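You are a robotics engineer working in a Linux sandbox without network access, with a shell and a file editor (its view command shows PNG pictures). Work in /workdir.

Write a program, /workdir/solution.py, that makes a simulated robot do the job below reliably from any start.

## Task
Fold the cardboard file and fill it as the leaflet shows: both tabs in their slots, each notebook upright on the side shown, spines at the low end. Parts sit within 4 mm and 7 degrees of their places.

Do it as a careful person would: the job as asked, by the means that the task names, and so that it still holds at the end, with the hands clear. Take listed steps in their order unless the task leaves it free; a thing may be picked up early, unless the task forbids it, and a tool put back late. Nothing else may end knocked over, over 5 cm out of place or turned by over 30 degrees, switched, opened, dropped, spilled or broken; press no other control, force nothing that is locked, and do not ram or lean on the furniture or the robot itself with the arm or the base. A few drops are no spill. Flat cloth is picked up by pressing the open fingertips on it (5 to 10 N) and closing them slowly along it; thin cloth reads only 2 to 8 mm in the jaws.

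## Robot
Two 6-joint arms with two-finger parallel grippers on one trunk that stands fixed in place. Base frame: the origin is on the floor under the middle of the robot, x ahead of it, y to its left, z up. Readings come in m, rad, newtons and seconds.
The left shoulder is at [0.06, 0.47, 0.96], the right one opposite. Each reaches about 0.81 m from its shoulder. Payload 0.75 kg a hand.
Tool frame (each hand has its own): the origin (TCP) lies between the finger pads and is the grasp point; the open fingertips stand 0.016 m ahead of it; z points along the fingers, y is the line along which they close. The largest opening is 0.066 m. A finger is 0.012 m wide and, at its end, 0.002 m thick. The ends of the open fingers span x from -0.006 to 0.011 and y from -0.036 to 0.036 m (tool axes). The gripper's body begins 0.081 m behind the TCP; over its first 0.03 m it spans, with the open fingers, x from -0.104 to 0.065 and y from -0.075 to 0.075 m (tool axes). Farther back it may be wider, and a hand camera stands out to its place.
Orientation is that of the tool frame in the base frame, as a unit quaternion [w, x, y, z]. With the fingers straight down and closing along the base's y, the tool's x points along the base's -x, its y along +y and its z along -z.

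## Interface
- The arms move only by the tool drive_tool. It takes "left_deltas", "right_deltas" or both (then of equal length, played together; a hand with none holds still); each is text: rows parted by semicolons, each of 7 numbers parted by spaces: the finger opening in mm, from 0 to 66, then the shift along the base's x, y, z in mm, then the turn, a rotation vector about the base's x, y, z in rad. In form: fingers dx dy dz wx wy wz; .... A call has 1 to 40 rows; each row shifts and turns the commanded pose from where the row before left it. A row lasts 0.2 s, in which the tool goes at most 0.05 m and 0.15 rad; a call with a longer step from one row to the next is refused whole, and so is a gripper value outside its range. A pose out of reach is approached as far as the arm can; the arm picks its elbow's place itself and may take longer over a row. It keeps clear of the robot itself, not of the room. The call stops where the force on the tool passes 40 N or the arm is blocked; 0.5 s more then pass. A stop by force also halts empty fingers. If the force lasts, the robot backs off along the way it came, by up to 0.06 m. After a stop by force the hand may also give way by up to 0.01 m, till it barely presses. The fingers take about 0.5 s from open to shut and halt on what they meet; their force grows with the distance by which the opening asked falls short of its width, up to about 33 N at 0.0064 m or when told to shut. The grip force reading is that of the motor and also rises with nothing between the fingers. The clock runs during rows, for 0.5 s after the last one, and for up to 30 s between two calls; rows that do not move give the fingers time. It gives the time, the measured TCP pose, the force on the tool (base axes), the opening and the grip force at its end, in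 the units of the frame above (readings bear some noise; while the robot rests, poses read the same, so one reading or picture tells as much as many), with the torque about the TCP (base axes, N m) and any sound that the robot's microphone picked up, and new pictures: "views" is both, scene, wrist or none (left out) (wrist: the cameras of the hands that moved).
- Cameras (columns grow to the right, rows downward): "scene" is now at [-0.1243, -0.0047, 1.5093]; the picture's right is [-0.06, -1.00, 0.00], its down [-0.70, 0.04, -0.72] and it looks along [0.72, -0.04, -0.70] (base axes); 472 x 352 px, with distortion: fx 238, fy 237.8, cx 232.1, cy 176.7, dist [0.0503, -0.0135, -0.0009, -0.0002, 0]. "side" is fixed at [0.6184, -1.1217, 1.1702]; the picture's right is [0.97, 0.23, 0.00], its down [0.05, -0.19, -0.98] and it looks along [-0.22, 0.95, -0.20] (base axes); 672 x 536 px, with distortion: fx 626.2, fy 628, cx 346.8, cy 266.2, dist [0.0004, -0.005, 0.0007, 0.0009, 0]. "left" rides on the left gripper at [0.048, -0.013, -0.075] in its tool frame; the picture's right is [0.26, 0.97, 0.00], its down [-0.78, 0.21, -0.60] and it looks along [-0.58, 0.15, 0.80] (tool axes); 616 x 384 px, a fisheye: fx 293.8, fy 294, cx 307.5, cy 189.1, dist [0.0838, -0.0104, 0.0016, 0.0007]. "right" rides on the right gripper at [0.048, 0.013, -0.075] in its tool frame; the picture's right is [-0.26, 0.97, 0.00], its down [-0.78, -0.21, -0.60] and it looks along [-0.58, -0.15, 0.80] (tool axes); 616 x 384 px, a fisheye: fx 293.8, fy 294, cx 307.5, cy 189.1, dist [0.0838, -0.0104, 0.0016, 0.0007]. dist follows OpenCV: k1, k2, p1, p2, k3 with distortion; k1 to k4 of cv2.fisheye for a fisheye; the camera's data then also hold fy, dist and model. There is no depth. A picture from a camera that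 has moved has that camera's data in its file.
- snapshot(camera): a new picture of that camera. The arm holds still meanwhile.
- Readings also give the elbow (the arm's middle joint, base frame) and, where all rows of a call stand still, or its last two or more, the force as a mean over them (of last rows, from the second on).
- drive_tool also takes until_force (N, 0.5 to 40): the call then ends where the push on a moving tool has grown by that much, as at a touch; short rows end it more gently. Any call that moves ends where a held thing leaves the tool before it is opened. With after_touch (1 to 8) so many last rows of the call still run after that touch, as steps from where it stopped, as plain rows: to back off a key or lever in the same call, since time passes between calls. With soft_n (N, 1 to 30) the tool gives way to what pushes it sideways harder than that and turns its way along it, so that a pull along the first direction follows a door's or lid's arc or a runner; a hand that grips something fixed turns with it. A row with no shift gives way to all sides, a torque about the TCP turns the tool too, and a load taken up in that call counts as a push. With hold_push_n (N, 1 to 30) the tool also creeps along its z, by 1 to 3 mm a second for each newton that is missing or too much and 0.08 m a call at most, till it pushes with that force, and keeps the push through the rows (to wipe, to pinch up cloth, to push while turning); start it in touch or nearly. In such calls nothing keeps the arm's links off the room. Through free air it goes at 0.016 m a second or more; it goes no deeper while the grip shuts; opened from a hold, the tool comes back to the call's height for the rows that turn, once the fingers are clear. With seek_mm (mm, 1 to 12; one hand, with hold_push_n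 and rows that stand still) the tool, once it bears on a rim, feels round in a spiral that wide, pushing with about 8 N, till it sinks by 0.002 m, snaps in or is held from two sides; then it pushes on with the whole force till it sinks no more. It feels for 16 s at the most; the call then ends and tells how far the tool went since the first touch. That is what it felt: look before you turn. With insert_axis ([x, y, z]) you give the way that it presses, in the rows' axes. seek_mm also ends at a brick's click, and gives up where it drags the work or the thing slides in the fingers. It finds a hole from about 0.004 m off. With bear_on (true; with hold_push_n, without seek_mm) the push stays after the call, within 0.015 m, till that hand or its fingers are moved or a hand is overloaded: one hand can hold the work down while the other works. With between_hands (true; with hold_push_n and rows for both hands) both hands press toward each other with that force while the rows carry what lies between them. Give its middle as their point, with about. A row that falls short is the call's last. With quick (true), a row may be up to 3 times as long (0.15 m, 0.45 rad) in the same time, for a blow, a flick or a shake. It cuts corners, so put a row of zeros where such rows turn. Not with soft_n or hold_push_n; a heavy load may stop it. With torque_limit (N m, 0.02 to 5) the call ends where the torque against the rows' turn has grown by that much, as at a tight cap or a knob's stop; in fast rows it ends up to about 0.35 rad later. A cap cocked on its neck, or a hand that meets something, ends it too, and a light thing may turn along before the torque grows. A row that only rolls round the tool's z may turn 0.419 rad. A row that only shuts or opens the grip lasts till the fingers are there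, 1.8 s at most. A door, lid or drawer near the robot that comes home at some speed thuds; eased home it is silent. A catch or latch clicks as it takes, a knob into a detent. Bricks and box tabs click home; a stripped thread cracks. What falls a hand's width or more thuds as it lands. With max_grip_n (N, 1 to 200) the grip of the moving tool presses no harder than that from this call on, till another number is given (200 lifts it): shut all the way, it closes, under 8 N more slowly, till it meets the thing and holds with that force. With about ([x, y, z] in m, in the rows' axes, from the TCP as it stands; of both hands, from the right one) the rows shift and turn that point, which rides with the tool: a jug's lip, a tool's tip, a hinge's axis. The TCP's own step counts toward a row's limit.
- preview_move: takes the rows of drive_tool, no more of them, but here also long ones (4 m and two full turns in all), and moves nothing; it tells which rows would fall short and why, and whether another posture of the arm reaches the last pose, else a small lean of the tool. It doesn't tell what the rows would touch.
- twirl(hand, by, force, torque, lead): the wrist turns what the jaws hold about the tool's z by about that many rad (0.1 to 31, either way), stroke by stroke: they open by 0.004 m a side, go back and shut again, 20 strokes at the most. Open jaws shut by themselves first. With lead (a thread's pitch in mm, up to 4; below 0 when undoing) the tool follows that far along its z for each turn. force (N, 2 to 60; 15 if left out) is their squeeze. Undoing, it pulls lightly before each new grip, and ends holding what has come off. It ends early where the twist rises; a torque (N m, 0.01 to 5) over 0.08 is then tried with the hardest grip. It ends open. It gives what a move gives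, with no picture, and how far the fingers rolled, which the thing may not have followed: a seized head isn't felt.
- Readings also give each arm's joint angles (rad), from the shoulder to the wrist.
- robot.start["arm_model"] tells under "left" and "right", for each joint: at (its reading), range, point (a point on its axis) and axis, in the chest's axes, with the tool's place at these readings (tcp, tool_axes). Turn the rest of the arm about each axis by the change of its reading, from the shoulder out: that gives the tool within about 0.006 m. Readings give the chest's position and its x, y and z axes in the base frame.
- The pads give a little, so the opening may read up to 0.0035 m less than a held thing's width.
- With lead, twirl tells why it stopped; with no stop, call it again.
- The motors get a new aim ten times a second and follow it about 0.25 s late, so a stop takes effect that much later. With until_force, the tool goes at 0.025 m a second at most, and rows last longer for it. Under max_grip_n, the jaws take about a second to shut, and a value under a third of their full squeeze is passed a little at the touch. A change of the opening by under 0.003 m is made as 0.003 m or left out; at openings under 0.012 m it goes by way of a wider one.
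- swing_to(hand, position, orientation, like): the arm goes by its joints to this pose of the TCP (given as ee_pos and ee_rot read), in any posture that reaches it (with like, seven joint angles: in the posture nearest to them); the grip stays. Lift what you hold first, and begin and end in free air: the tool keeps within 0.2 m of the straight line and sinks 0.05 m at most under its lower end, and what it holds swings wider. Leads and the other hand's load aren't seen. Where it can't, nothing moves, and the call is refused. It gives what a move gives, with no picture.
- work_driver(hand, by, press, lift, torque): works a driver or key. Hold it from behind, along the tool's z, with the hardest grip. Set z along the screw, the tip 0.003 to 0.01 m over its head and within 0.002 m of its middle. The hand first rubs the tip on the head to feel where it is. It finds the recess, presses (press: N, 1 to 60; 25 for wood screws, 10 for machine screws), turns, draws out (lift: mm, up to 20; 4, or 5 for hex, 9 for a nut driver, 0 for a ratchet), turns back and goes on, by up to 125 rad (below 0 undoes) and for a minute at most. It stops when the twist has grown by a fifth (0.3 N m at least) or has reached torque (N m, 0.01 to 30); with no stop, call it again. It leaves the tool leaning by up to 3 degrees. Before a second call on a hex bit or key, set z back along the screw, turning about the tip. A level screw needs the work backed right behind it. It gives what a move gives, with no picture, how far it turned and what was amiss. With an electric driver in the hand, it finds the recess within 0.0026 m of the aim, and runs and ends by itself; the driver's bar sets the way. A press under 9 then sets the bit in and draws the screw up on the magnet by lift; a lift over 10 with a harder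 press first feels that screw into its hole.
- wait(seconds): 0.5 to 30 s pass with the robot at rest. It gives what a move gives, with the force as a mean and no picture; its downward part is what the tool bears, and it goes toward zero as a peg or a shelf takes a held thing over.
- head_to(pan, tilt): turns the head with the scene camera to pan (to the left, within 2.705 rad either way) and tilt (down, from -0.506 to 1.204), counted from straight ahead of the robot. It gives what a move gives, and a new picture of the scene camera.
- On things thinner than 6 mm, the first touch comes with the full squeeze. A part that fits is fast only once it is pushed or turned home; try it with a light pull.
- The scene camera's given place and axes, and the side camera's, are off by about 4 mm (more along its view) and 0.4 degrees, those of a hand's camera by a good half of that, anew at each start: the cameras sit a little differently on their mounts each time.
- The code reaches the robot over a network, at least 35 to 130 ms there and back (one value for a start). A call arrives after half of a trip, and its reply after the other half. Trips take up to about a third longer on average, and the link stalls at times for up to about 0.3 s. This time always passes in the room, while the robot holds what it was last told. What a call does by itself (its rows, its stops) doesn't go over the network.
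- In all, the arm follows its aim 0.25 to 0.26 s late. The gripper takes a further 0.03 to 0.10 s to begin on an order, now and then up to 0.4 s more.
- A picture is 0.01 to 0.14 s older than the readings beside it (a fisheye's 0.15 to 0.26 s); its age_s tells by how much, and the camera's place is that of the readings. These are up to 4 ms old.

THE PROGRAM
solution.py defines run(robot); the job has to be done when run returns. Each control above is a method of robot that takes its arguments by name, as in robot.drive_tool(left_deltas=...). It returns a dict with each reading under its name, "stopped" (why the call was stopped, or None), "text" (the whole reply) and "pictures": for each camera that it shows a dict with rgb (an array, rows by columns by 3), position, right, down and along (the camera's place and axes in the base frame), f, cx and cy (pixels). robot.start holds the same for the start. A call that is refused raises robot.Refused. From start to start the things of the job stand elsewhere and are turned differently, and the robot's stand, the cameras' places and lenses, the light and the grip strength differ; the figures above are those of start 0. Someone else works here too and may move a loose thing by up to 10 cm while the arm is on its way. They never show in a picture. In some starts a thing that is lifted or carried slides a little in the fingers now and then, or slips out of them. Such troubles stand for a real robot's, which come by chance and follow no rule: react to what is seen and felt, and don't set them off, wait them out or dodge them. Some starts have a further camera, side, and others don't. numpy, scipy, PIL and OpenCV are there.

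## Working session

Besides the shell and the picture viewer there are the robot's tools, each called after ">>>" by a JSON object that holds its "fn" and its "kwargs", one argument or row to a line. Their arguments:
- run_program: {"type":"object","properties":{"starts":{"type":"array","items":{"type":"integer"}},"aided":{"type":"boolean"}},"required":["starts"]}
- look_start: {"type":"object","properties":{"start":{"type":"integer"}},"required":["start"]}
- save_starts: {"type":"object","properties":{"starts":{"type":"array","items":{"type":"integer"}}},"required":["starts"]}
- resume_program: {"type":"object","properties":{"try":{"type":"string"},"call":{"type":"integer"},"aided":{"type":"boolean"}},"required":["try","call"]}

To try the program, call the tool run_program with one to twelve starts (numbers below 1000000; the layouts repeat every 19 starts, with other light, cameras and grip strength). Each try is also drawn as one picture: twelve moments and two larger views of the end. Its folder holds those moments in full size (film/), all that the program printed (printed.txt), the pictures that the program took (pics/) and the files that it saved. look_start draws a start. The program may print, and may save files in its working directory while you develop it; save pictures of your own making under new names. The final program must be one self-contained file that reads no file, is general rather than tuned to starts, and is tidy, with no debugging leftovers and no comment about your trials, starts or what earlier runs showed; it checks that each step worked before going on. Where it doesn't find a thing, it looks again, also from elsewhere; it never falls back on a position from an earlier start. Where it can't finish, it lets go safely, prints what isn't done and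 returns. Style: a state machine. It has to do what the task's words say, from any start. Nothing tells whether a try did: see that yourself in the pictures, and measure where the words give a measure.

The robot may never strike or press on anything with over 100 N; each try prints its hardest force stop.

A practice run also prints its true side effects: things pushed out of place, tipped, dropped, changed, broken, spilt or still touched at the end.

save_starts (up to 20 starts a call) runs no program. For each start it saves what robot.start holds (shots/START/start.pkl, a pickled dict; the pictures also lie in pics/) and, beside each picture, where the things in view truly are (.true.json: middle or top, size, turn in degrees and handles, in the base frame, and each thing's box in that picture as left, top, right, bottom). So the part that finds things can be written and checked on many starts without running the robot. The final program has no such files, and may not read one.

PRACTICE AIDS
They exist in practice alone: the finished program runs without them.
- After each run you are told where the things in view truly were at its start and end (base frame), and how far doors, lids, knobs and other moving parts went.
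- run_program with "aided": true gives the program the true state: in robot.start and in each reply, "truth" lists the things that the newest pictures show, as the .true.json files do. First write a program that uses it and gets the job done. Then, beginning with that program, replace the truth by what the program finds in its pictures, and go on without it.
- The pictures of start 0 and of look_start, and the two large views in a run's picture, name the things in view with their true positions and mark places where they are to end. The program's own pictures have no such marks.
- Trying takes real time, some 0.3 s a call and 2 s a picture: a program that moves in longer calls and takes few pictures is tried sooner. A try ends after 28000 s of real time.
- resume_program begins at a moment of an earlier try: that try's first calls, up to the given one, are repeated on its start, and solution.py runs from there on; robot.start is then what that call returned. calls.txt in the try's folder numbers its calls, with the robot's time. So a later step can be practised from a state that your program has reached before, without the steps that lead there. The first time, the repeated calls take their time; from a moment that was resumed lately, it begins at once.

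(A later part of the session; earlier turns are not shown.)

```bash
cd /workdir && cat src/55_arm.py src/57_cal.py src/65_books.py
```

```text
# ------------------------------------------------------------------ an arm

WIDE, FULL = 66, 200
# The joints are soft and stick. What each falls short of its aim, in rad:
SAG = np.array([0, 2.9, 2, 10, 8, 0]) * 1e-3        # per N m of the arm's weight
GIVE = np.array([2.3, 2.9, 2, 10, 8, 0]) * 1e-3     # per N m of a push
STICK = np.array([3, 8, 9.5, 5, 6.5, 4.5]) * 1e-3   # against the way it turns
BIND = np.array([0, 1.2, 0, 0, 0, 0]) * 1e-3        # the same, per N m
PARKED = np.array([0, *bend(300, 340), 0, np.pi - 0.4 - sum(bend(300, 340)), 0])


def raised(side, joints, height=1200):
    """The same posture with the wrist high above everything."""
    wrist = chain(side, joints)[2][3] - SHOULDER[side]
    high = joints.copy()
    high[1:3] = bend(np.clip(np.hypot(*wrist[:2]), 250, 450), max(height - SHOULDER[side][2], min(wrist[2], 370)))
    pitch = joints[4] + np.cos(joints[3]) * (joints - high)[1:3].sum()
    high[4] = np.clip(pitch, LOWEST[4] + 0.15, HIGHEST[4] - 0.15)
    return high


class Arm:
    """Takes the fingertips to poses in the base frame, aiming ahead by what the joints fall short."""

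    def __init__(self, robot, side, room):
        self.robot, self.side, self.room = robot, side, room
        self.reach, self.reply, self.partner = Reach(side), robot.start, None
        picture = robot.start['pictures'][side]
        self.mount = inverse(self.read_pose()) @ camera_place(picture)
        self.lens = View(picture, self.mount, free_of_fingers(side))
        self.opening, self.push, self.load, self.clicks = WIDE, np.zeros(3), 0, 0
        self.settle()

    def call(self, control, **arguments):
        self.reply = getattr(self.robot, control)(**arguments)
        self.clicks += len(re.findall(r'heard:.*click', self.reply['text']))

    def read(self, name):
        return self.reply[f'{self.side}_{name}']

    def read_pose(self):
        return pose(Rotation.from_quat(np.roll(self.read('ee_rot'), -1)).as_matrix(), 1000 * np.array(self.read('ee_pos')))

    @property
    def joints(self):
        q = np.delete(self.read('joint angles'), 2)
        slopes, miss = jacobian(self.side, q), (self.read_pose() - forward(self.side, q))[:3, 3]
        return q + np.linalg.solve(slopes.T @ slopes + 2e4 * np.eye(6), slopes.T @ miss)

    @property
    def tip(self):
        return self.reach.tip(self.joints)

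    @property
    def target(self):
        return self.reach.tip(self.goal)

    @property
    def width(self):
        return 1000 * self.read('opening')

    def camera(self, joints, errors=None):
        reach = self.reach if errors is None else Reach(self.side, errors)
        return reach.tip(joints) @ inverse(TIP) @ self.mount @ twist(reach.errors[12:])

    def boxes(self, tip):
        """Boxes round the fingers, the hand and the links, with the fingertips at some pose."""
        _, axes, points = chain(self.side, self.nearest(tip))
        boxes = [(tip @ shift(z=-48), np.array([18, 45, 50])), (tip @ shift(-22, 0, -165), np.array([92, 80, 72]))]
        for a, b in ((points[1], points[2]), (points[2], points[3])):
            boxes.append((hand((a + b) / 2, b - a, axes[1]), np.array([45, 45, np.linalg.norm(b - a) / 2 + 45])))
        return boxes

    def nearest(self, tip):
        both = self.reach.joints(tip)
        return both[abs(both - self.goal).sum(1).argmin()]

    def settle(self):
        self.goal, self.way = self.joints, np.zeros(6)
        self.aim = forward(self.side, self.lead())

    def lead(self):
        torque = jacobian(self.side, self.goal).T / 1000
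        weight, push = weight_torque(self.side, self.goal) - self.load * torque @ Z, torque @ self.push
        pushed = 0.6 * np.clip(push / 3, -1, 1)
        way = pushed + (1 - abs(pushed)) * self.way
        return self.goal - SAG * weight + GIVE * push + way * (STICK + BIND * abs(weight + push))

    def row(self, tip, opening):
        joints = self.nearest(tip)
        self.way = np.clip(self.way + (joints - self.goal) / 0.0015, -1, 1)
        self.goal, self.opening = joints, min(opening, WIDE)
        led = forward(self.side, self.lead())
        way, turn = led[:3, 3] - self.aim[:3, 3], turn_between(self.aim, led)
        part = 1 / max(1, np.linalg.norm(way) / 49, np.linalg.norm(turn) / 0.148)
        self.aim = pose(rotation(part * turn) @ self.aim[:3, :3], self.aim[:3, 3] + part * way)
        return '%.1f %.3f %.3f %.3f %.6f %.6f %.6f' % (self.opening, *part * way, *part * turn)

    def drive(self, rows, **options):
        self.call('drive_tool', **{f'{self.side}_deltas': '; '.join(rows)}, **options)
        if self.reply['stopped'] or 'out of reach' in self.reply['text']:
            self.settle()
        return not self.reply['stopped']

    def move(self, *tips, opening=None, step=20, angle=0.1, **options):
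        """Go through these poses; false if something is in the way."""
        plan, start = [], self.target
        for tip, width in zip(tips, np.broadcast_to(self.opening if opening is None else opening, len(tips))):
            plan += [(between, width) for between in fill_in(start, [tip], step, angle)]
            start = tip
        while plan:
            if self.drive([self.row(*part) for part in plan[:40]], **options):
                plan = plan[40:]
            elif 'left the tool' in self.reply['text']:
                row = re.search(r'stopped in row (\d+)', self.reply['text'])
                plan = plan[int(row[1]) if row else 40:]
            else:
                return False
        return True

    def grip(self, opening, force=None, **options):
        self.opening = min(opening, WIDE)
        self.drive([f'{self.opening:.1f} 0 0 0 0 0 0'], **options, **({'max_grip_n': force} if force else {}))

    def press(self, newtons):
        """Lean on what is under the fingertips."""
        tip, before = self.target, self.way
        torque = jacobian(self.side, self.goal).T @ (-newtons * Z) / 1000
        after = np.where(abs(GIVE * torque) > 0.001, np.sign(torque), before)
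        rows = []
        for t in (0.25, 0.5, 0.75, 1):
            self.push, self.way = -t * newtons * Z, before + t * (after - before)
            rows.append(self.row(tip, self.opening))
        self.drive(rows)

    def loosen(self):
        self.push = np.zeros(3)
        self.move(shift(z=5) @ self.target, opening=self.width + 8)

    def pause(self, seconds):
        self.call('wait', seconds=seconds)

    def swing(self, joints, halvings=3):
        start = self.joints
        self.goal, self.way = joints, np.clip((joints - start) / 0.01, -1, 1)
        led = np.clip(self.lead(), LOWEST, HIGHEST)
        self.aim = forward(self.side, led)
        try:
            self.call('swing_to', hand=self.side, position=(self.aim[:3, 3] / 1000).tolist(), like=np.insert(led, 2, 0).tolist(),
                      orientation=np.roll(Rotation.from_matrix(self.aim[:3, :3]).as_quat(), 1).tolist())
        except self.robot.Refused as refusal:
            self.settle()
            if not halvings:
                raise Trouble(f'the {self.side} arm may not swing there: {refusal}') from refusal
            self.swing((start + joints) / 2, halvings - 1)
            self.swing(joints, halvings - 1)
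        if self.reply['stopped']:
            self.settle()
            raise Trouble(f'the {self.side} arm was stopped on its way')

    def slack(self, stops):
        """By how much the hand keeps farther from everything than it should, swinging on through these joint angles."""
        way = np.vstack([np.linspace(a, b, 16) for a, b in zip([self.goal, *stops], stops)])
        balls = carry(np.array([self.reach.tip(joints) for joints in way]), OPEN_HAND[:, :3])
        other_hand = ball_gaps(np.insert(balls, 3, 0, -1), body_balls(self.partner.tip)).min(-1)
        gaps = (np.minimum(self.room.distance(balls), other_hand) - OPEN_HAND[:, 3]).min(1)
        near_ends = [gaps[i] - 3 + 0.15 * np.linalg.norm(balls - balls[i], axis=-1).max(1) for i in (0, -1)]
        return (gaps - np.minimum(np.minimum(*near_ends), 55)).min()

    def travel(self, joints):
        """Go to these joint angles by the shortest way that is clear."""
        rise, descend = raised(self.side, self.goal), raised(self.side, joints)
        both = self.reach.joints(shift(z=90) @ self.reach.tip(joints))
        over = np.clip(both[abs(both - joints).sum(1).argmin()], LOWEST + 0.05, HIGHEST - 0.05)
        routes = [[*leave, *arrive, joints] for leave in ([], [rise]) for arrive in ([], [over], [descend], [descend, over])]
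        for stop in max(routes, key=lambda stops: min(self.slack(stops), 0) - 0.5 * len(stops)):
            self.swing(stop)

    def park(self):
        for stop in (raised(self.side, self.goal, 1300), PARKED):
            if abs(stop - self.goal).max() > 0.05:
                self.swing(stop)

    def look(self):
        """A picture of the hand's camera; the fingers must be wide open."""
        self.grip(WIDE, views='wrist')
        return View(self.reply['pictures'][self.side], self.camera(self.joints), self.lens.usable)

# ------------------------------------------- choosing views, and calibration

# The outline of an open finger as the hand's camera sees it, in the tool frame.
FINGER = np.array([(11.32, 45.51, -4), (8.36, 33.11, 16), (-1.85, 33.03, 16), (-10.19, 35.26, -8)])


def viewpoints(arm, room, things, distances, chance, count):
    """Joint angles from which the hand's camera looks down on some points, the hand well clear of them."""
    n = 6000
    axes = (rotation(chance.uniform(-0.9, 0.9, (n, 3)) * (1, 1, 0)) @ rotation(np.pi * Y)
            @ rotation(chance.uniform(-np.pi, np.pi, (n, 1)) * Z))
    rays = axes @ arm.mount[:3, :3] @ unit((0, -0.2, 1))
    tips = pose(axes, things.mean(0) - rays * chance.uniform(*distances, (n, 1)) - axes @ arm.mount[:3, 3]) @ TIP
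    tips = tips[(rays[:, 2] < -0.72) & (arm.reach.gaps(tips, room)[1] > 90)]
    balls = carry(tips, np.vstack([GRIPPER[:, :3], np.zeros(3)]))
    tips = tips[np.linalg.norm(balls[:, :, None] - things, axis=-1).min((1, 2)) > 90]
    tips = tips[arm.reach.link_gaps(tips, things) > 130]
    margins = arm.reach.margins(tips[:, None], room)[0]
    joints = arm.reach.joints(tips)[margins.argmax(0), np.arange(len(tips))]
    joints = joints[margins.max(0) > 0.3][:count]
    if not len(joints):
        raise Trouble(f'the {arm.side} hand finds no place to look from')
    return joints


def most_telling(candidates, slopes, count, start, had=(), effort=1.5):
    """A short tour of the candidates whose measurements add most to those had; slopes are per usual error."""
    told = np.array([each_one.T @ each_one for each_one in map(slopes, [*candidates, *had])])
    told, known = told[:len(candidates)], np.eye(told.shape[-1]) + told[len(candidates):].sum(0)
    chosen, tour = [], [start]
    for _ in range(min(count, len(candidates))):
        far = abs(candidates[:, None] - [start, *candidates[chosen]]).max(-1).min(1)
        gain = np.linalg.slogdet(known + told)[1] - effort * far
        gain[chosen] = -np.inf
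        chosen.append(gain.argmax())
        known = known + told[chosen[-1]]
    while chosen:
        tour.append(candidates[chosen.pop(abs(candidates[chosen] - tour[-1]).max(1).argmin())])
    return tour[1:]


def finger_outline(eye):
    lines = [(a, b, a - corners.mean(0)) for corners in (FINGER, FINGER * (1, -1, 1)) for a, b in zip(corners, corners[1:])]
    return straight_edges(lines, HERE, eye, 2.5)


def place_camera(view, outline, moved, spread):
    """Where a camera is, by a known outline that seems about so moved; and the weights of that. None if it fails."""
    place = inverse(moved) @ view.place
    seems, slopes, share = snap([view.but(place=place)], outline, place, spread, (14, 10, 7, 5, 4, 3, 3))
    if share < 0.6:
        return None
    doubt = np.linalg.inv(slopes.T @ slopes / 3 + 1e-9 * np.eye(6)) + np.diag(freedom(0.3, 0.06)) ** 2
    return place @ inverse(seems) @ place, np.linalg.cholesky(np.linalg.inv(doubt)).T


def error_slopes(place_with, errors):
    """How a camera twists for the usual amount of each of the arm's errors."""
    back_here = inverse(place_with(errors))
    return 100 * np.array([untwist(back_here @ place_with(errors + step)) for step in np.diag(Reach.SPREAD / 100)]).T


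def fit_errors(sights):
    """The arm's errors from sights (place as a function of them, place seen, weights), and each sight's misfit."""
    usual = np.zeros(len(Reach.SPREAD))
    for _ in range(4):
        errors = usual * Reach.SPREAD
        slopes = np.vstack([weights @ error_slopes(place_with, errors) for place_with, _, weights in sights])
        misses = np.array([weights @ untwist(inverse(place_with(errors)) @ seen) for place_with, seen, weights in sights])
        usual += np.linalg.solve(slopes.T @ slopes + np.eye(len(usual)), slopes.T @ misses.ravel() - usual)
    return usual * Reach.SPREAD, np.linalg.norm(misses, axis=1)


def calibrate(arm, room, state, chance, count, distances):
    """Find an arm's errors by looking at the flat blank from many sides, and at its own fingers."""
    def slopes(joints):
        view = arm.lens.but(place=arm.camera(joints))
        edge = blank(view.eye)
        shown = view.shows(view.project(edge.points))
        per_error = error_slopes(partial(arm.camera, joints), arm.reach.errors)
        return view.slopes(edge, view.place)[shown] @ per_error * max(0, shown.mean() - 0.35)

    def sight(view, joints):
        view = view.but(place=arm.camera(joints))
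        moved = on_table(match_outline([view], blank, state[:3], 48, 9)[0]) @ inverse(middle)
        return partial(arm.camera, joints), place_camera(view, blank, moved, freedom(30, 5))

    arm.reach, blank, middle = Reach(arm.side), partial(contour, state), on_table(state[:3])
    candidates = viewpoints(arm, room, carry(middle, shape_of(state)), distances, chance, 150)
    shots = []
    for joints in most_telling(candidates, slopes, count, arm.goal, effort=0):
        arm.travel(joints)
        shots.append((arm.look().balance(state[:2]), arm.joints))
    own = arm.lens.seeing(-np.mean([view.light for view, _ in shots], 0)).but(usable=np.ones_like(arm.lens.usable))
    shifts = pose(origin=grid(*[np.arange(-8, 9)] * 3))
    moved = shifts[own.evidence(finger_outline(own.eye), shifts, 1).sum(1).argmax()]
    fingers = lambda errors: arm.mount @ twist(errors[12:]), place_camera(own, finger_outline, moved, freedom(6, 0.1))
    for _ in range(2):
        sights = [(place_with, *seen) for place_with, seen in (fingers, *[sight(*shot) for shot in shots]) if seen]
        while sights:
            errors, misfits = fit_errors(sights)
            if misfits.max() < 5:
                arm.reach = Reach(arm.side, errors)
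                break
            del sights[misfits.argmax()]
    if len(sights) < max(5, count - 2):
        raise Trouble(f'the views of the {arm.side} hand do not agree')

# ---------------------------------------------------------- the notebooks
# A notebook's frame: the origin under its middle, x from the spine to the fore-edge.

# Its weight in N; where it stands in the rack and where it ends in the file; how deep it is gripped; the grips, by
# the fingers' lean and their place along its top; how far to the second side of its place it comes over the file and
# goes down; and the gates it may come through: so far behind its place and so high.
Book = namedtuple('Book', 'name size weight tint slot place depth grips aside gates')
BOOKS = (Book('orange', np.array([150, 22, 185]), 4.8, (0.4, 0.4), shift(0, 36, 10), shift(0, -14.5, CARD), 30,
              ((0, 0), (15, 3), (30, 2), (75, -16), (88, -14), (60, -22)), (7, 7), ((0, 152),)),
         Book('green', np.array([155, 24, 210]), 6.1, (-0.2, 0.2), shift(0, -36, 10), shift(0, 14, CARD), 21,
              ((0, 0), (15, 3), (30, 5), (45, 5), (60, 3), (72, 0), (82, -5)), (12, -1.5), ((0, 212), (185, 148))))


def ways_to_load(book):
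    return [(grip, gate, draw) for grip in book.grips for gate in book.gates for draw in (0, 70)]


def standing(frame, size):
    return frame @ shift(z=size[2] / 2), size / 2


def outline_of(size):
    return grid(np.linspace(-0.5, 0.5, 7), (-0.5, 0.5), (0, 1)) * size


def file_boxes(state):
    return [standing(on_table(state[:3]) @ shift(x), np.array([length, 68, height]))
            for x, length, height in ((0, 198, 72), (25, 148, 97), (55, 88, 126))]


def book_hold(book, lean, x):
    depth = book.depth if lean < 70 else book.depth - 4
    return hand((x, 0, book.size[2] - depth), (cs(lean)[1], 0, -cs(lean)[0]), Y)


def hover(tip):
    return up(back(tip, 75), 45)


def way_in(book, gate):
    """From the gate to the mouth of the file, and down to its floor; as frames from the notebook's place."""
    over, down = book.aside
    return pose(origin=[(-gate[0], over, gate[1]), (0, over, 144), (0, down, 138), (0, down, 108), (0, down, 44), (0, 0, 12)])


def book_route(book, frame, places, gate, draw):
    """A notebook's frames on the way to each place: 4 to lift it, drawing it back; 6 across to the gate; then in."""
    out = frame @ np.array([HERE, shift(z=8), shift(-draw, 0, 76), shift(-1.5 * draw, 0, 140)])
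    start, height = spot_of(out[-1]), out[-1, 2, 3] - TABLE
    down = places[:, None] @ way_in(book, gate)
    t = np.linspace(1 / 6, 5 / 6, 5)[:, None]
    across = on_table(start + spot_way(start, spot_of(down[:, 0]))[:, None] * t)
    across = across @ pose(origin=Z * (height + np.minimum(2 * t, 1) * (gate[1] - height)))
    return np.concatenate([np.broadcast_to(out, (len(places), 4, 4, 4)), across, down], 1)


def misplaced(book, frame, state):
    """How far a notebook is from its place; a degree counts as half a millimetre."""
    middle = shift(z=book.size[2] / 2)
    off = untwist(inverse(on_table(state[:3]) @ book.place @ middle) @ frame @ middle)
    return max(np.hypot(*off[:2]), np.degrees(np.linalg.norm(off[3:])) / 2)


class Load:
    """A notebook in a hand, and the way by which it came."""

    def __init__(self, arm, book, frame):
        self.arm, self.book, self.trail = arm, book, [frame]
        self.seen_at(frame)

    def seen_at(self, frame):
        self.hold = inverse(frame) @ self.arm.target

    @property
    def frame(self):
        return self.arm.target @ inverse(self.hold)

    @property
    def held(self):
        return abs(self.arm.width + 1.5 - self.book.size[1]) < 4

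    def take(self):
        self.arm.grip(0, FULL)
        if not self.held:
            raise Trouble(f'the fingers missed the {self.book.name} notebook')
        self.arm.load = self.book.weight

    def reach(self, frame, step):
        """Take the notebook to a frame; false if it meets something or comes to rest on it."""
        arrived = self.arm.move(frame @ self.hold, step=step, angle=0.07)
        if not self.held:
            raise Trouble(f'the {self.book.name} notebook slipped from the fingers')
        return arrived and (self.arm.tip - self.arm.target)[2, 3] < 6

    def bring(self, *frames, step=16):
        for frame in frames:
            if not self.reach(frame, step):
                raise Trouble(f'the {self.book.name} notebook met something')
            self.trail.append(frame)

    def set_down(self, frame):
        """Hand the weight over to what is below, and open the fingers a little."""
        if not self.reach(up(frame, -1.5), 3):
            raise Trouble(f'the {self.book.name} notebook does not go down')
        self.arm.load = 0
        self.arm.move(self.arm.target)
        self.arm.grip(self.book.size[1] + 10)

    def retreat(self, room):
        """Go back with the notebook to where there is bare table to stand it on, or else to where it came from."""
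        outline, others = outline_of(self.book.size), room.without(self.book.name)
        while len(self.trail) > 2:
            here = self.trail.pop()
            self.reach(here, 8)
            spots = spot_of(here) + grid((0, -50, 50, -100, 100), (0, -50, 50, -100, 100), [0])
            for low in on_table(spots[others.holds(outline, spots, 30)]):
                path = np.array([here, *fill_in(here, [up(low, here[2, 3] - TABLE), low], 40, 1)])
                clear = others.distance(carry(path, outline) + 25 * Z).min() > 15
                if clear and self.arm.reach.margins((path @ self.hold)[None], others, 0.05)[0].max() > 0.1:
                    self.bring(*path, step=8)
                    return low
        return self.trail[0]

    def leave(self, room):
        """Take the hand away, having put down what it still holds."""
        if self.held:
            frame = self.retreat(room)
            room.put(self.book, frame)
            self.set_down(frame)
        self.arm.load = 0
        self.arm.grip(self.book.size[1] + 12)
        self.arm.move(up(self.arm.target, self.book.depth + 30), step=6)
        self.arm.grip(WIDE)
```

```bash
cd /workdir && cat src/75_eyes.py src/80_job.py
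```

```text
# ----------------------------------------------------------------- looking

class Eyes:
    """Chooses where to look from, and tells what is there."""

    def __init__(self, robot, room):
        self.robot, self.room = robot, room
        self.chance = np.random.default_rng(0)

    def scene(self, *head):
        reply = self.robot.head_to(pan=head[0], tilt=head[1]) if head else self.robot.snapshot(camera='scene')
        picture = reply['pictures']['scene']
        return View(picture, camera_place(picture)).balance(np.array([450, 150]))

    def survey(self, elsewhere):
        """Find everything on the table with the head's camera; gives the state of the blank."""
        aside = elsewhere * self.chance.uniform(-1, 1, 2) * (0.3, 0.12)
        views = [self.scene(*np.array([pan, 0.8]) + aside) for pan in (0.6, -0.35, 0.15)][::-1]
        state = find_blank(views)
        rack, merit, _ = sight_rack(BOOKS, views[0], np.array([550, 0, 0]), 416, 180)
        leaflet, share = sight_leaflet(views, np.array([650, 200, -90]), 352, 78)
        if merit < 1 or share < 0.5:
            raise Trouble(f'the {"rack" if merit < 1 else "leaflet"} is not in sight')
        self.room.put_rack(rack, BOOKS)
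        self.room.put_leaflet(leaflet)
        map_table(self.room, views, state)
        return state

    def look_round(self, waiting):
        """Notice if the rack, with the notebooks that wait in it, or the leaflet has been moved."""
        view = self.scene()
        if waiting:
            rack, merit, before = sight_rack(waiting, view, self.room.rack, 112, 48)
            if merit > max(1, 1.5 * before):
                self.room.put_rack(rack, waiting)
        leaflet, share = sight_leaflet([view], self.room.leaflet, 112, 42)
        if share > 0.8:
            self.room.put_leaflet(leaflet)

    def sight_file(self, state, reach, turn):
        """Where the head's camera sees the file in some shape."""
        return match_outline([self.scene()], partial(contour, state), state[:3], reach, turn)[0]

    def places(self, arm, things, slopes, count, had=(), distances=(280, 400)):
        """Joint angles for looking at some points; slopes tells what a view measures."""
        candidates = viewpoints(arm, self.room, things, distances, self.chance, 60)
        return most_telling(candidates, lambda joints: slopes(arm.lens.but(place=arm.camera(joints))), count, arm.goal, had)

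    @staticmethod
    def look_from(arm, places):
        views = []
        for joints in places:
            arm.travel(joints)
            views.append(arm.look())
        return views

    def file_places(self, arm, state, focus, count, had, boxes):
        """Where to look at the file from, above all at some of its panels."""
        def slopes(view):
            edge = view.but(boxes=boxes).trace(contour, state)
            shown = view.shows(view.project(edge.points))
            in_focus = (shown * focus[edge.panel]).sum() / focus[EDGE_PANEL].sum()
            return (state_slopes(state, edge) / view.pixel_size(edge.points)[:, None])[shown] * shown.mean() ** 2 * (0.1 + in_focus)

        points = each(panel_frames(state)[EDGE_PANEL], EDGE_POINTS)
        stressed = np.resize(points[focus[EDGE_PANEL]][::7], (len(points) // 10, 3))
        return self.places(arm, np.vstack([points[::7], stressed]), slopes, count, had)

    def find_file(self, arm, guesses, creases, boxes):
        """The file's state. Looks again while it is unclear, above all at some creases, or not as first guessed."""
        focus = np.array([name in creases or not creases for name in PANELS])
        watched = [0, 1, *[SLOT[name] for name in creases if name[0] not in ('top', 'inner')]]
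        expected, aim, places, views = guesses[0], guesses[0], [], []
        for count in (2, 1, 1):
            more = self.file_places(arm, aim, focus, count, places, boxes)
            places += more
            views += [view.balance(aim[:2]).but(boxes=boxes) for view in self.look_from(arm, more)]
            state, doubt, share = fit_file(views, guesses, 24, 9)
            if share < 0.8:
                state, doubt, share = max((state, doubt, share), fit_file(views, guesses, 160, 60), key=lambda fit: fit[2])
            surprising = any(fold.done(state) != fold.done(expected) for fold in FOLDS)
            if share > 0.87 and doubt[watched].max() < 3.5 and (len(views) > 2 or not surprising):
                break
            if share > 0.65:
                aim, guesses = state, [np.r_[state[:3], guess[3:]] for guess in guesses]
        if share < 0.75:
            raise Lost('the file is not where it should be')
        return state

    @staticmethod
    def still_there(view, outline, *what):
        """Whether a view shows an outline about where it was."""
        edge = view.trace(outline, *what)
        merit = view.evidence(edge.only(edge.outer), pose(origin=grid((0, -4, 4), (0, -4, 4), [0])), 4)
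        return merit.sum(1).max() >= 0.22 * np.count_nonzero(merit[0])

    @staticmethod
    def follow_file(views, state, boxes):
        """The file, in the shape that it had, as these views place it."""
        views = [view.balance(state[:2]).but(boxes=boxes) for view in views]
        state = refine(views, likely_states(views, state, 16, 6)[0], RIGID, (3, 2))[0]
        if borne_out(views, state) < 0.6:
            raise Lost('the file is not where it was')
        return state

    def find_book(self, arm, book, frame, fit=fit_book):
        """The frame of a notebook that is about where it is thought to be, and the views that show it."""
        def slopes(view):
            edge = view.but(boxes=boxes).trace(book_outline, book, frame)
            shown = view.shows(view.project(edge.points))
            return view.slopes(edge, frame)[shown] * freedom(1, 0.3) * shown.sum() / (len(shown) + 10)

        boxes, places, views = self.room.hiding(book) + arm.partner.boxes(arm.partner.target), [], []
        for count in (2, 1, 1):
            more = self.places(arm, carry(frame, outline_of(book.size))[1::2], slopes, count, places, (250, 380))
            places += more
            views += self.look_from(arm, more)
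            found, share = fit([book_view(view, boxes) for view in views], book, frame)
            if share > 0.75:
                return found, views
        raise Trouble(f'the {book.name} notebook is not where it should be')

# ------------------------------------------------------------------ the job

class Job:
    """A state machine: each state is a method that does its part and gives the next state."""

    MOST_TRIES, MOST_TROUBLES = 6, 20

    def __init__(self, robot):
        self.robot, self.room = robot, Room()
        self.left, self.right = Arm(robot, 'left', self.room), Arm(robot, 'right', self.room)
        self.left.partner, self.right.partner = self.right, self.left
        self.eyes, self.planner = Eyes(robot, self.room), Planner(self.room, self.left, self.right)
        self.working = self.holder = self.watcher = self.load = self.doubted = None
        self.calibrated = False
        self.state = self.expected = None
        self.clicked, self.filed = set(), {}
        self.tries, self.slides, self.troubles = Counter(), 0, 0

    def run(self, state):
        while state:
            try:
                state = state()
            except (Trouble, self.robot.Refused) as trouble:
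                print('Trouble:', trouble)
                self.troubles += 1
                state = partial(self.recover, trouble) if self.troubles <= self.MOST_TROUBLES else self.finish if self.troubles < self.MOST_TROUBLES + 3 else None

    # ------------------------------------------------------------- states

    def survey(self):
        for arm in (self.left, self.right):
            arm.park()
        self.believe(self.eyes.survey(elsewhere=self.troubles > 0))
        return self.calibrate

    def calibrate(self):
        for arm, count, distances in ((self.left, 9, (280, 380)), (self.right, 6, (300, 500))):
            calibrate(self.use(arm), self.room, self.state, self.eyes.chance, count, distances)
            self.use(None)
            if spot_distance(self.state[:3], self.eyes.sight_file(self.state, 112, 48)) > 12:
                raise Trouble('the blank was moved while it was measured')
        self.calibrated = True
        return self.inspect

    def search(self):
        self.use(None)
        self.expected = np.r_[self.eyes.sight_file(self.expected, 320, 180), self.expected[3:]]
        self.room.file_states.append(self.expected)
        return self.inspect

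    def inspect(self):
        guesses = [self.expected, np.r_[self.expected[:3], self.state[3:]], self.state]
        guesses += [altered(self.expected, fold.result) for e in (LOW, TALL) if latched(self.expected, e) and e not in self.clicked
                    for fold in FOLDS if fold.name == f'curl the {END_WORD[e]} wall']
        guesses = [guess for i, guess in enumerate(guesses) if all(abs(guess - other).max() > 3 for other in guesses[:i])]
        coming = [fold for fold in FOLDS if not fold.done(self.expected)][:1]
        creases = {name for name, slot in SLOT.items() if abs(self.expected - self.state)[slot] > 8}
        creases |= {name for fold in coming for name in list(fold.result)[:1]}
        boxes = [self.room.things[name] for name in self.filed]
        self.believe(self.eyes.find_file(self.use(self.left), guesses, creases, boxes))
        for name, book in self.filed.items():
            frame, views = self.eyes.find_book(self.left, book, self.room.books[name])
            seen = self.eyes.follow_file(views, self.state, boxes)
            self.room.put(book, on_table(self.state[:3]) @ inverse(on_table(seen[:3])) @ frame)
        self.eyes.look_round([book for book in BOOKS if book.name not in self.filed])
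        return self.decide

    def decide(self):
        steps = [fold for fold in FOLDS if not fold.done(self.state) and not self.filed]
        steps += [book for book in list(self.filed.values())[-1:] if not self.in_place(book, 3.2) and self.tries[book.name] < 3]
        steps += [book for book in BOOKS if book.name not in self.filed]
        if not steps or self.tries[steps[0].name] >= self.MOST_TRIES:
            return self.finish
        step = steps[0]
        ease = self.planner.best_ease(step, self.state, self.state[None, :3])[0]
        if ease < EASY - 0.03 and self.slides < 3 and not self.filed:
            coming = [later for later in steps[:4] if later is not BOOKS[1]]
            found = self.planner.relocation(coming, self.state)
            if found:
                return partial(self.slide, *found)
        self.slides = 0
        return partial(self.fold if isinstance(step, Fold) else self.fetch, step)

    def slide(self, arm, script):
        self.slides += 1
        self.expected = np.r_[spot_of(on_table(self.state[:3]) @ script.carried[-1]), self.state[3:]]
        self.perform(arm, script)
        return self.inspect

    def fold(self, fold):
        way = self.choose_way(fold)
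        self.expected = altered(self.state, fold.result)
        clicks = self.left.clicks + self.right.clicks
        self.perform(*self.planner.ways(fold, self.state)[way])
        if self.left.clicks + self.right.clicks > clicks:
            self.clicked |= {e for e in (LOW, TALL) if ('inner', e) in fold.result and latched(self.expected, e)}
        return self.inspect

    def fetch(self, book):
        """Take a notebook from where it stands and carry it to a gate near the file."""
        arm = self.use(self.right)
        self.room.put(book, self.eyes.find_book(arm, book, self.room.books[book.name])[0])
        frame = self.room.books[book.name]
        grip, gate, draw = way = ways_to_load(book)[self.choose_way(book)]
        margins = self.planner.book_margins(book, way, self.state[None, :3])[..., 0]
        flip, posture = np.unravel_index(margins.argmax(), margins.shape)
        tip = frame @ book_hold(book, *grip) @ (FLIP if flip else HERE)
        arm.travel(arm.reach.joints(hover(tip))[posture])
        self.confirm(spot_of(frame), book_view(arm.look(), self.room.hiding(book)), book_outline, book, frame)
        arm.grip(44, FULL)
        if not arm.move(tip, step=8):
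            raise Trouble(f'the hand met something over the {book.name} notebook')
        self.load = Load(arm, book, frame)
        self.load.take()
        route = book_route(book, frame, self.place(book)[None], gate, draw)[0]
        self.load.bring(*route[1:3], step=8)
        self.load.bring(*route[3:10])
        return partial(self.insert, book, way_in(book, gate))

    def insert(self, book, stops):
        """Lower the notebook into the file, while the other hand's camera watches."""
        load, arm = self.load, self.load.arm
        for frame in self.place(book) @ stops:
            self.room.reserved += [standing(frame, book.size), *arm.boxes(frame @ load.hold)]
        self.watch(load.frame, fit_held_book)
        load.bring(self.place(book) @ stops[1], step=8)
        for _ in range(3):
            load.bring(self.place(book) @ stops[2], step=6)
            self.watch(load.frame, fit_held_book)
            if all(load.reach(self.place(book) @ stop, 5) for stop in stops[2:]):
                return partial(self.seat, book)
            load.reach(up(load.frame, 138 - (load.frame[2, 3] - TABLE)), 6)
        raise Trouble(f'the {book.name} notebook does not go into the file')

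    def seat(self, book):
        """Stand the notebook on the file's floor, and shift it until it is seen to be in its place."""
        load = self.load
        for corrections in range(4):
            load.set_down(self.place(book))
            self.filed[book.name] = book
            self.room.put(book, self.place(book))
            self.watch(self.place(book), fit_book)
            if corrections == 3 or misplaced(book, load.frame, self.state) < 1.8:
                break
            load.take()
            load.reach(up(load.frame, 8), 3)
            load.reach(up(self.place(book), 8), 3)
        self.let_go()
        return self.inspect

    def recover(self, trouble):
        self.expected = self.state if self.load else self.expected
        self.let_go()
        if not self.calibrated:
            return self.survey
        return self.search if isinstance(trouble, Lost) else self.inspect

    def finish(self):
        self.let_go()
        self.use(None)
        if self.state is None:
            print('Not done: nothing was folded or filled.')
            return
        undone = [fold.name for fold in FOLDS if not fold.done(self.state)]
        undone += [f'put the {book.name} notebook in its place' for book in BOOKS if not self.in_place(book, 4)]
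        print('Not done: ' + '; '.join(undone) + '.' if undone else 'The file is folded and filled.')

    # ------------------------------------------------------------ helpers

    def believe(self, state):
        self.state = self.expected = state
        self.room.file_states = [state]

    def place(self, book):
        return on_table(self.state[:3]) @ book.place

    def in_place(self, book, within):
        return book.name in self.filed and misplaced(book, self.room.books[book.name], self.state) < within

    def confirm(self, spot, view, outline, *what):
        """Make sure from the hand's camera that a thing has not been moved, unless it was just found there again."""
        doubted, self.doubted = self.doubted, None
        if (doubted is None or spot_distance(doubted, spot) > 5) and not self.eyes.still_there(view, outline, *what):
            self.expected, self.doubted = self.state, spot
            raise Trouble('what the hand came for does not look as it did')

    def watch(self, frame, fit):
        """Measure the notebook at the hand and the file under it, in the same pictures."""
        load, self.watcher = self.load, self.load.arm.partner
        frame, views = self.eyes.find_book(self.watcher, load.book, frame, fit)
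        boxes = [self.room.things[name] for name in self.filed] + load.arm.boxes(load.arm.target)
        self.believe(self.eyes.follow_file(views, self.state, [*boxes, standing(frame, load.book.size)]))
        load.seen_at(frame)

    def let_go(self):
        """Take the hands off whatever they are at. A notebook in the air goes back to where it came from."""
        arm, watcher, load = self.working, self.watcher, self.load
        self.watcher = None
        if watcher:
            watcher.travel(PARKED)
        self.room.reserved, self.load = [], None
        if load:
            load.leave(self.room)
        elif arm:
            arm.push = np.zeros(3)
            arm.grip(WIDE)
            if self.room.distance(arm.tip[:3, 3]) < 50:
                arm.move(back(arm.tip, 40), up(back(arm.tip, 40), 40), step=10)
        self.release_hold()

    def use(self, arm):
        """Only one arm is over the table at a time."""
        if self.working not in (None, arm):
            self.working.park()
        self.working = arm
        return arm

    def choose_way(self, step):
        ease = self.planner.ease(step, self.state, self.state[None, :3])[:, 0]
        self.tries[step.name] += 1
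        if ease.max() < BARELY:
            raise Trouble(f'no room to {step.name}')
        worth = [min(e, 0.3) - 0.005 * way - 0.06 * self.tries[step.name, way] - (e < BARELY) for way, e in enumerate(ease)]
        way = int(np.argmax(worth))
        self.tries[step.name, way] += 1
        return way

    def perform(self, arm, script):
        """Play a script on the file, while the other hand holds it if need be."""
        turned = self.approach(self.use(arm), script)
        self.confirm(self.state[:3], arm.look(), contour, self.state)
        self.room.file_states = [self.state, self.expected]
        if script.holds:
            hold = script.holds[script.hold_margins(arm, self.state[None, :3]).argmax()]
            self.holder = arm.partner
            self.play(self.holder, hold, self.approach(self.holder, hold))
            if not CARD - 3.5 < self.holder.width < 4 * CARD:
                raise Trouble('the other hand missed the side')
        self.play(arm, script, turned)
        self.release_hold()
        arm.grip(WIDE)

    def approach(self, arm, script):
        """Go to where a script begins, in the posture that suits it best; gives the way round of the hand."""
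        margins = script.margins(arm, self.state[None, :3])[..., 0]
        flip, posture = np.unravel_index(margins.argmax(), margins.shape)
        turned = FLIP if flip else HERE
        arm.travel(arm.reach.joints(on_table(self.state[:3]) @ script.path()[0] @ turned)[posture])
        return turned

    def play(self, arm, script, turned):
        arm.grip(script[0][2]['opening'], FULL)
        halted = False
        for i, (action, args, options) in enumerate(script):
            if action == 'go_on_alone':
                self.release_hold()
                continue
            if action != 'move':
                getattr(arm, action)(*args)
                continue
            tips = on_table(self.state[:3]) @ np.array(args) @ turned
            first = np.linalg.norm((tips - arm.tip)[:, :3, 3], axis=1).argmin() if halted else 0
            opening = np.broadcast_to(arm.opening if options['opening'] is None else options['opening'], len(tips))[first:]
            halted = not arm.move(*tips[first:], **{**options, 'opening': opening})
            if halted and i < script.approach:
                raise Trouble('the hand met something on its way to the card')

    def release_hold(self):
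        arm, self.holder = self.holder, None
        if arm:
            arm.press(0)
            arm.grip(26)
            arm.move(back(arm.tip, 85))
            arm.grip(WIDE)
            arm.park()


def run(robot):
    job = Job(robot)
    job.run(job.survey)
```

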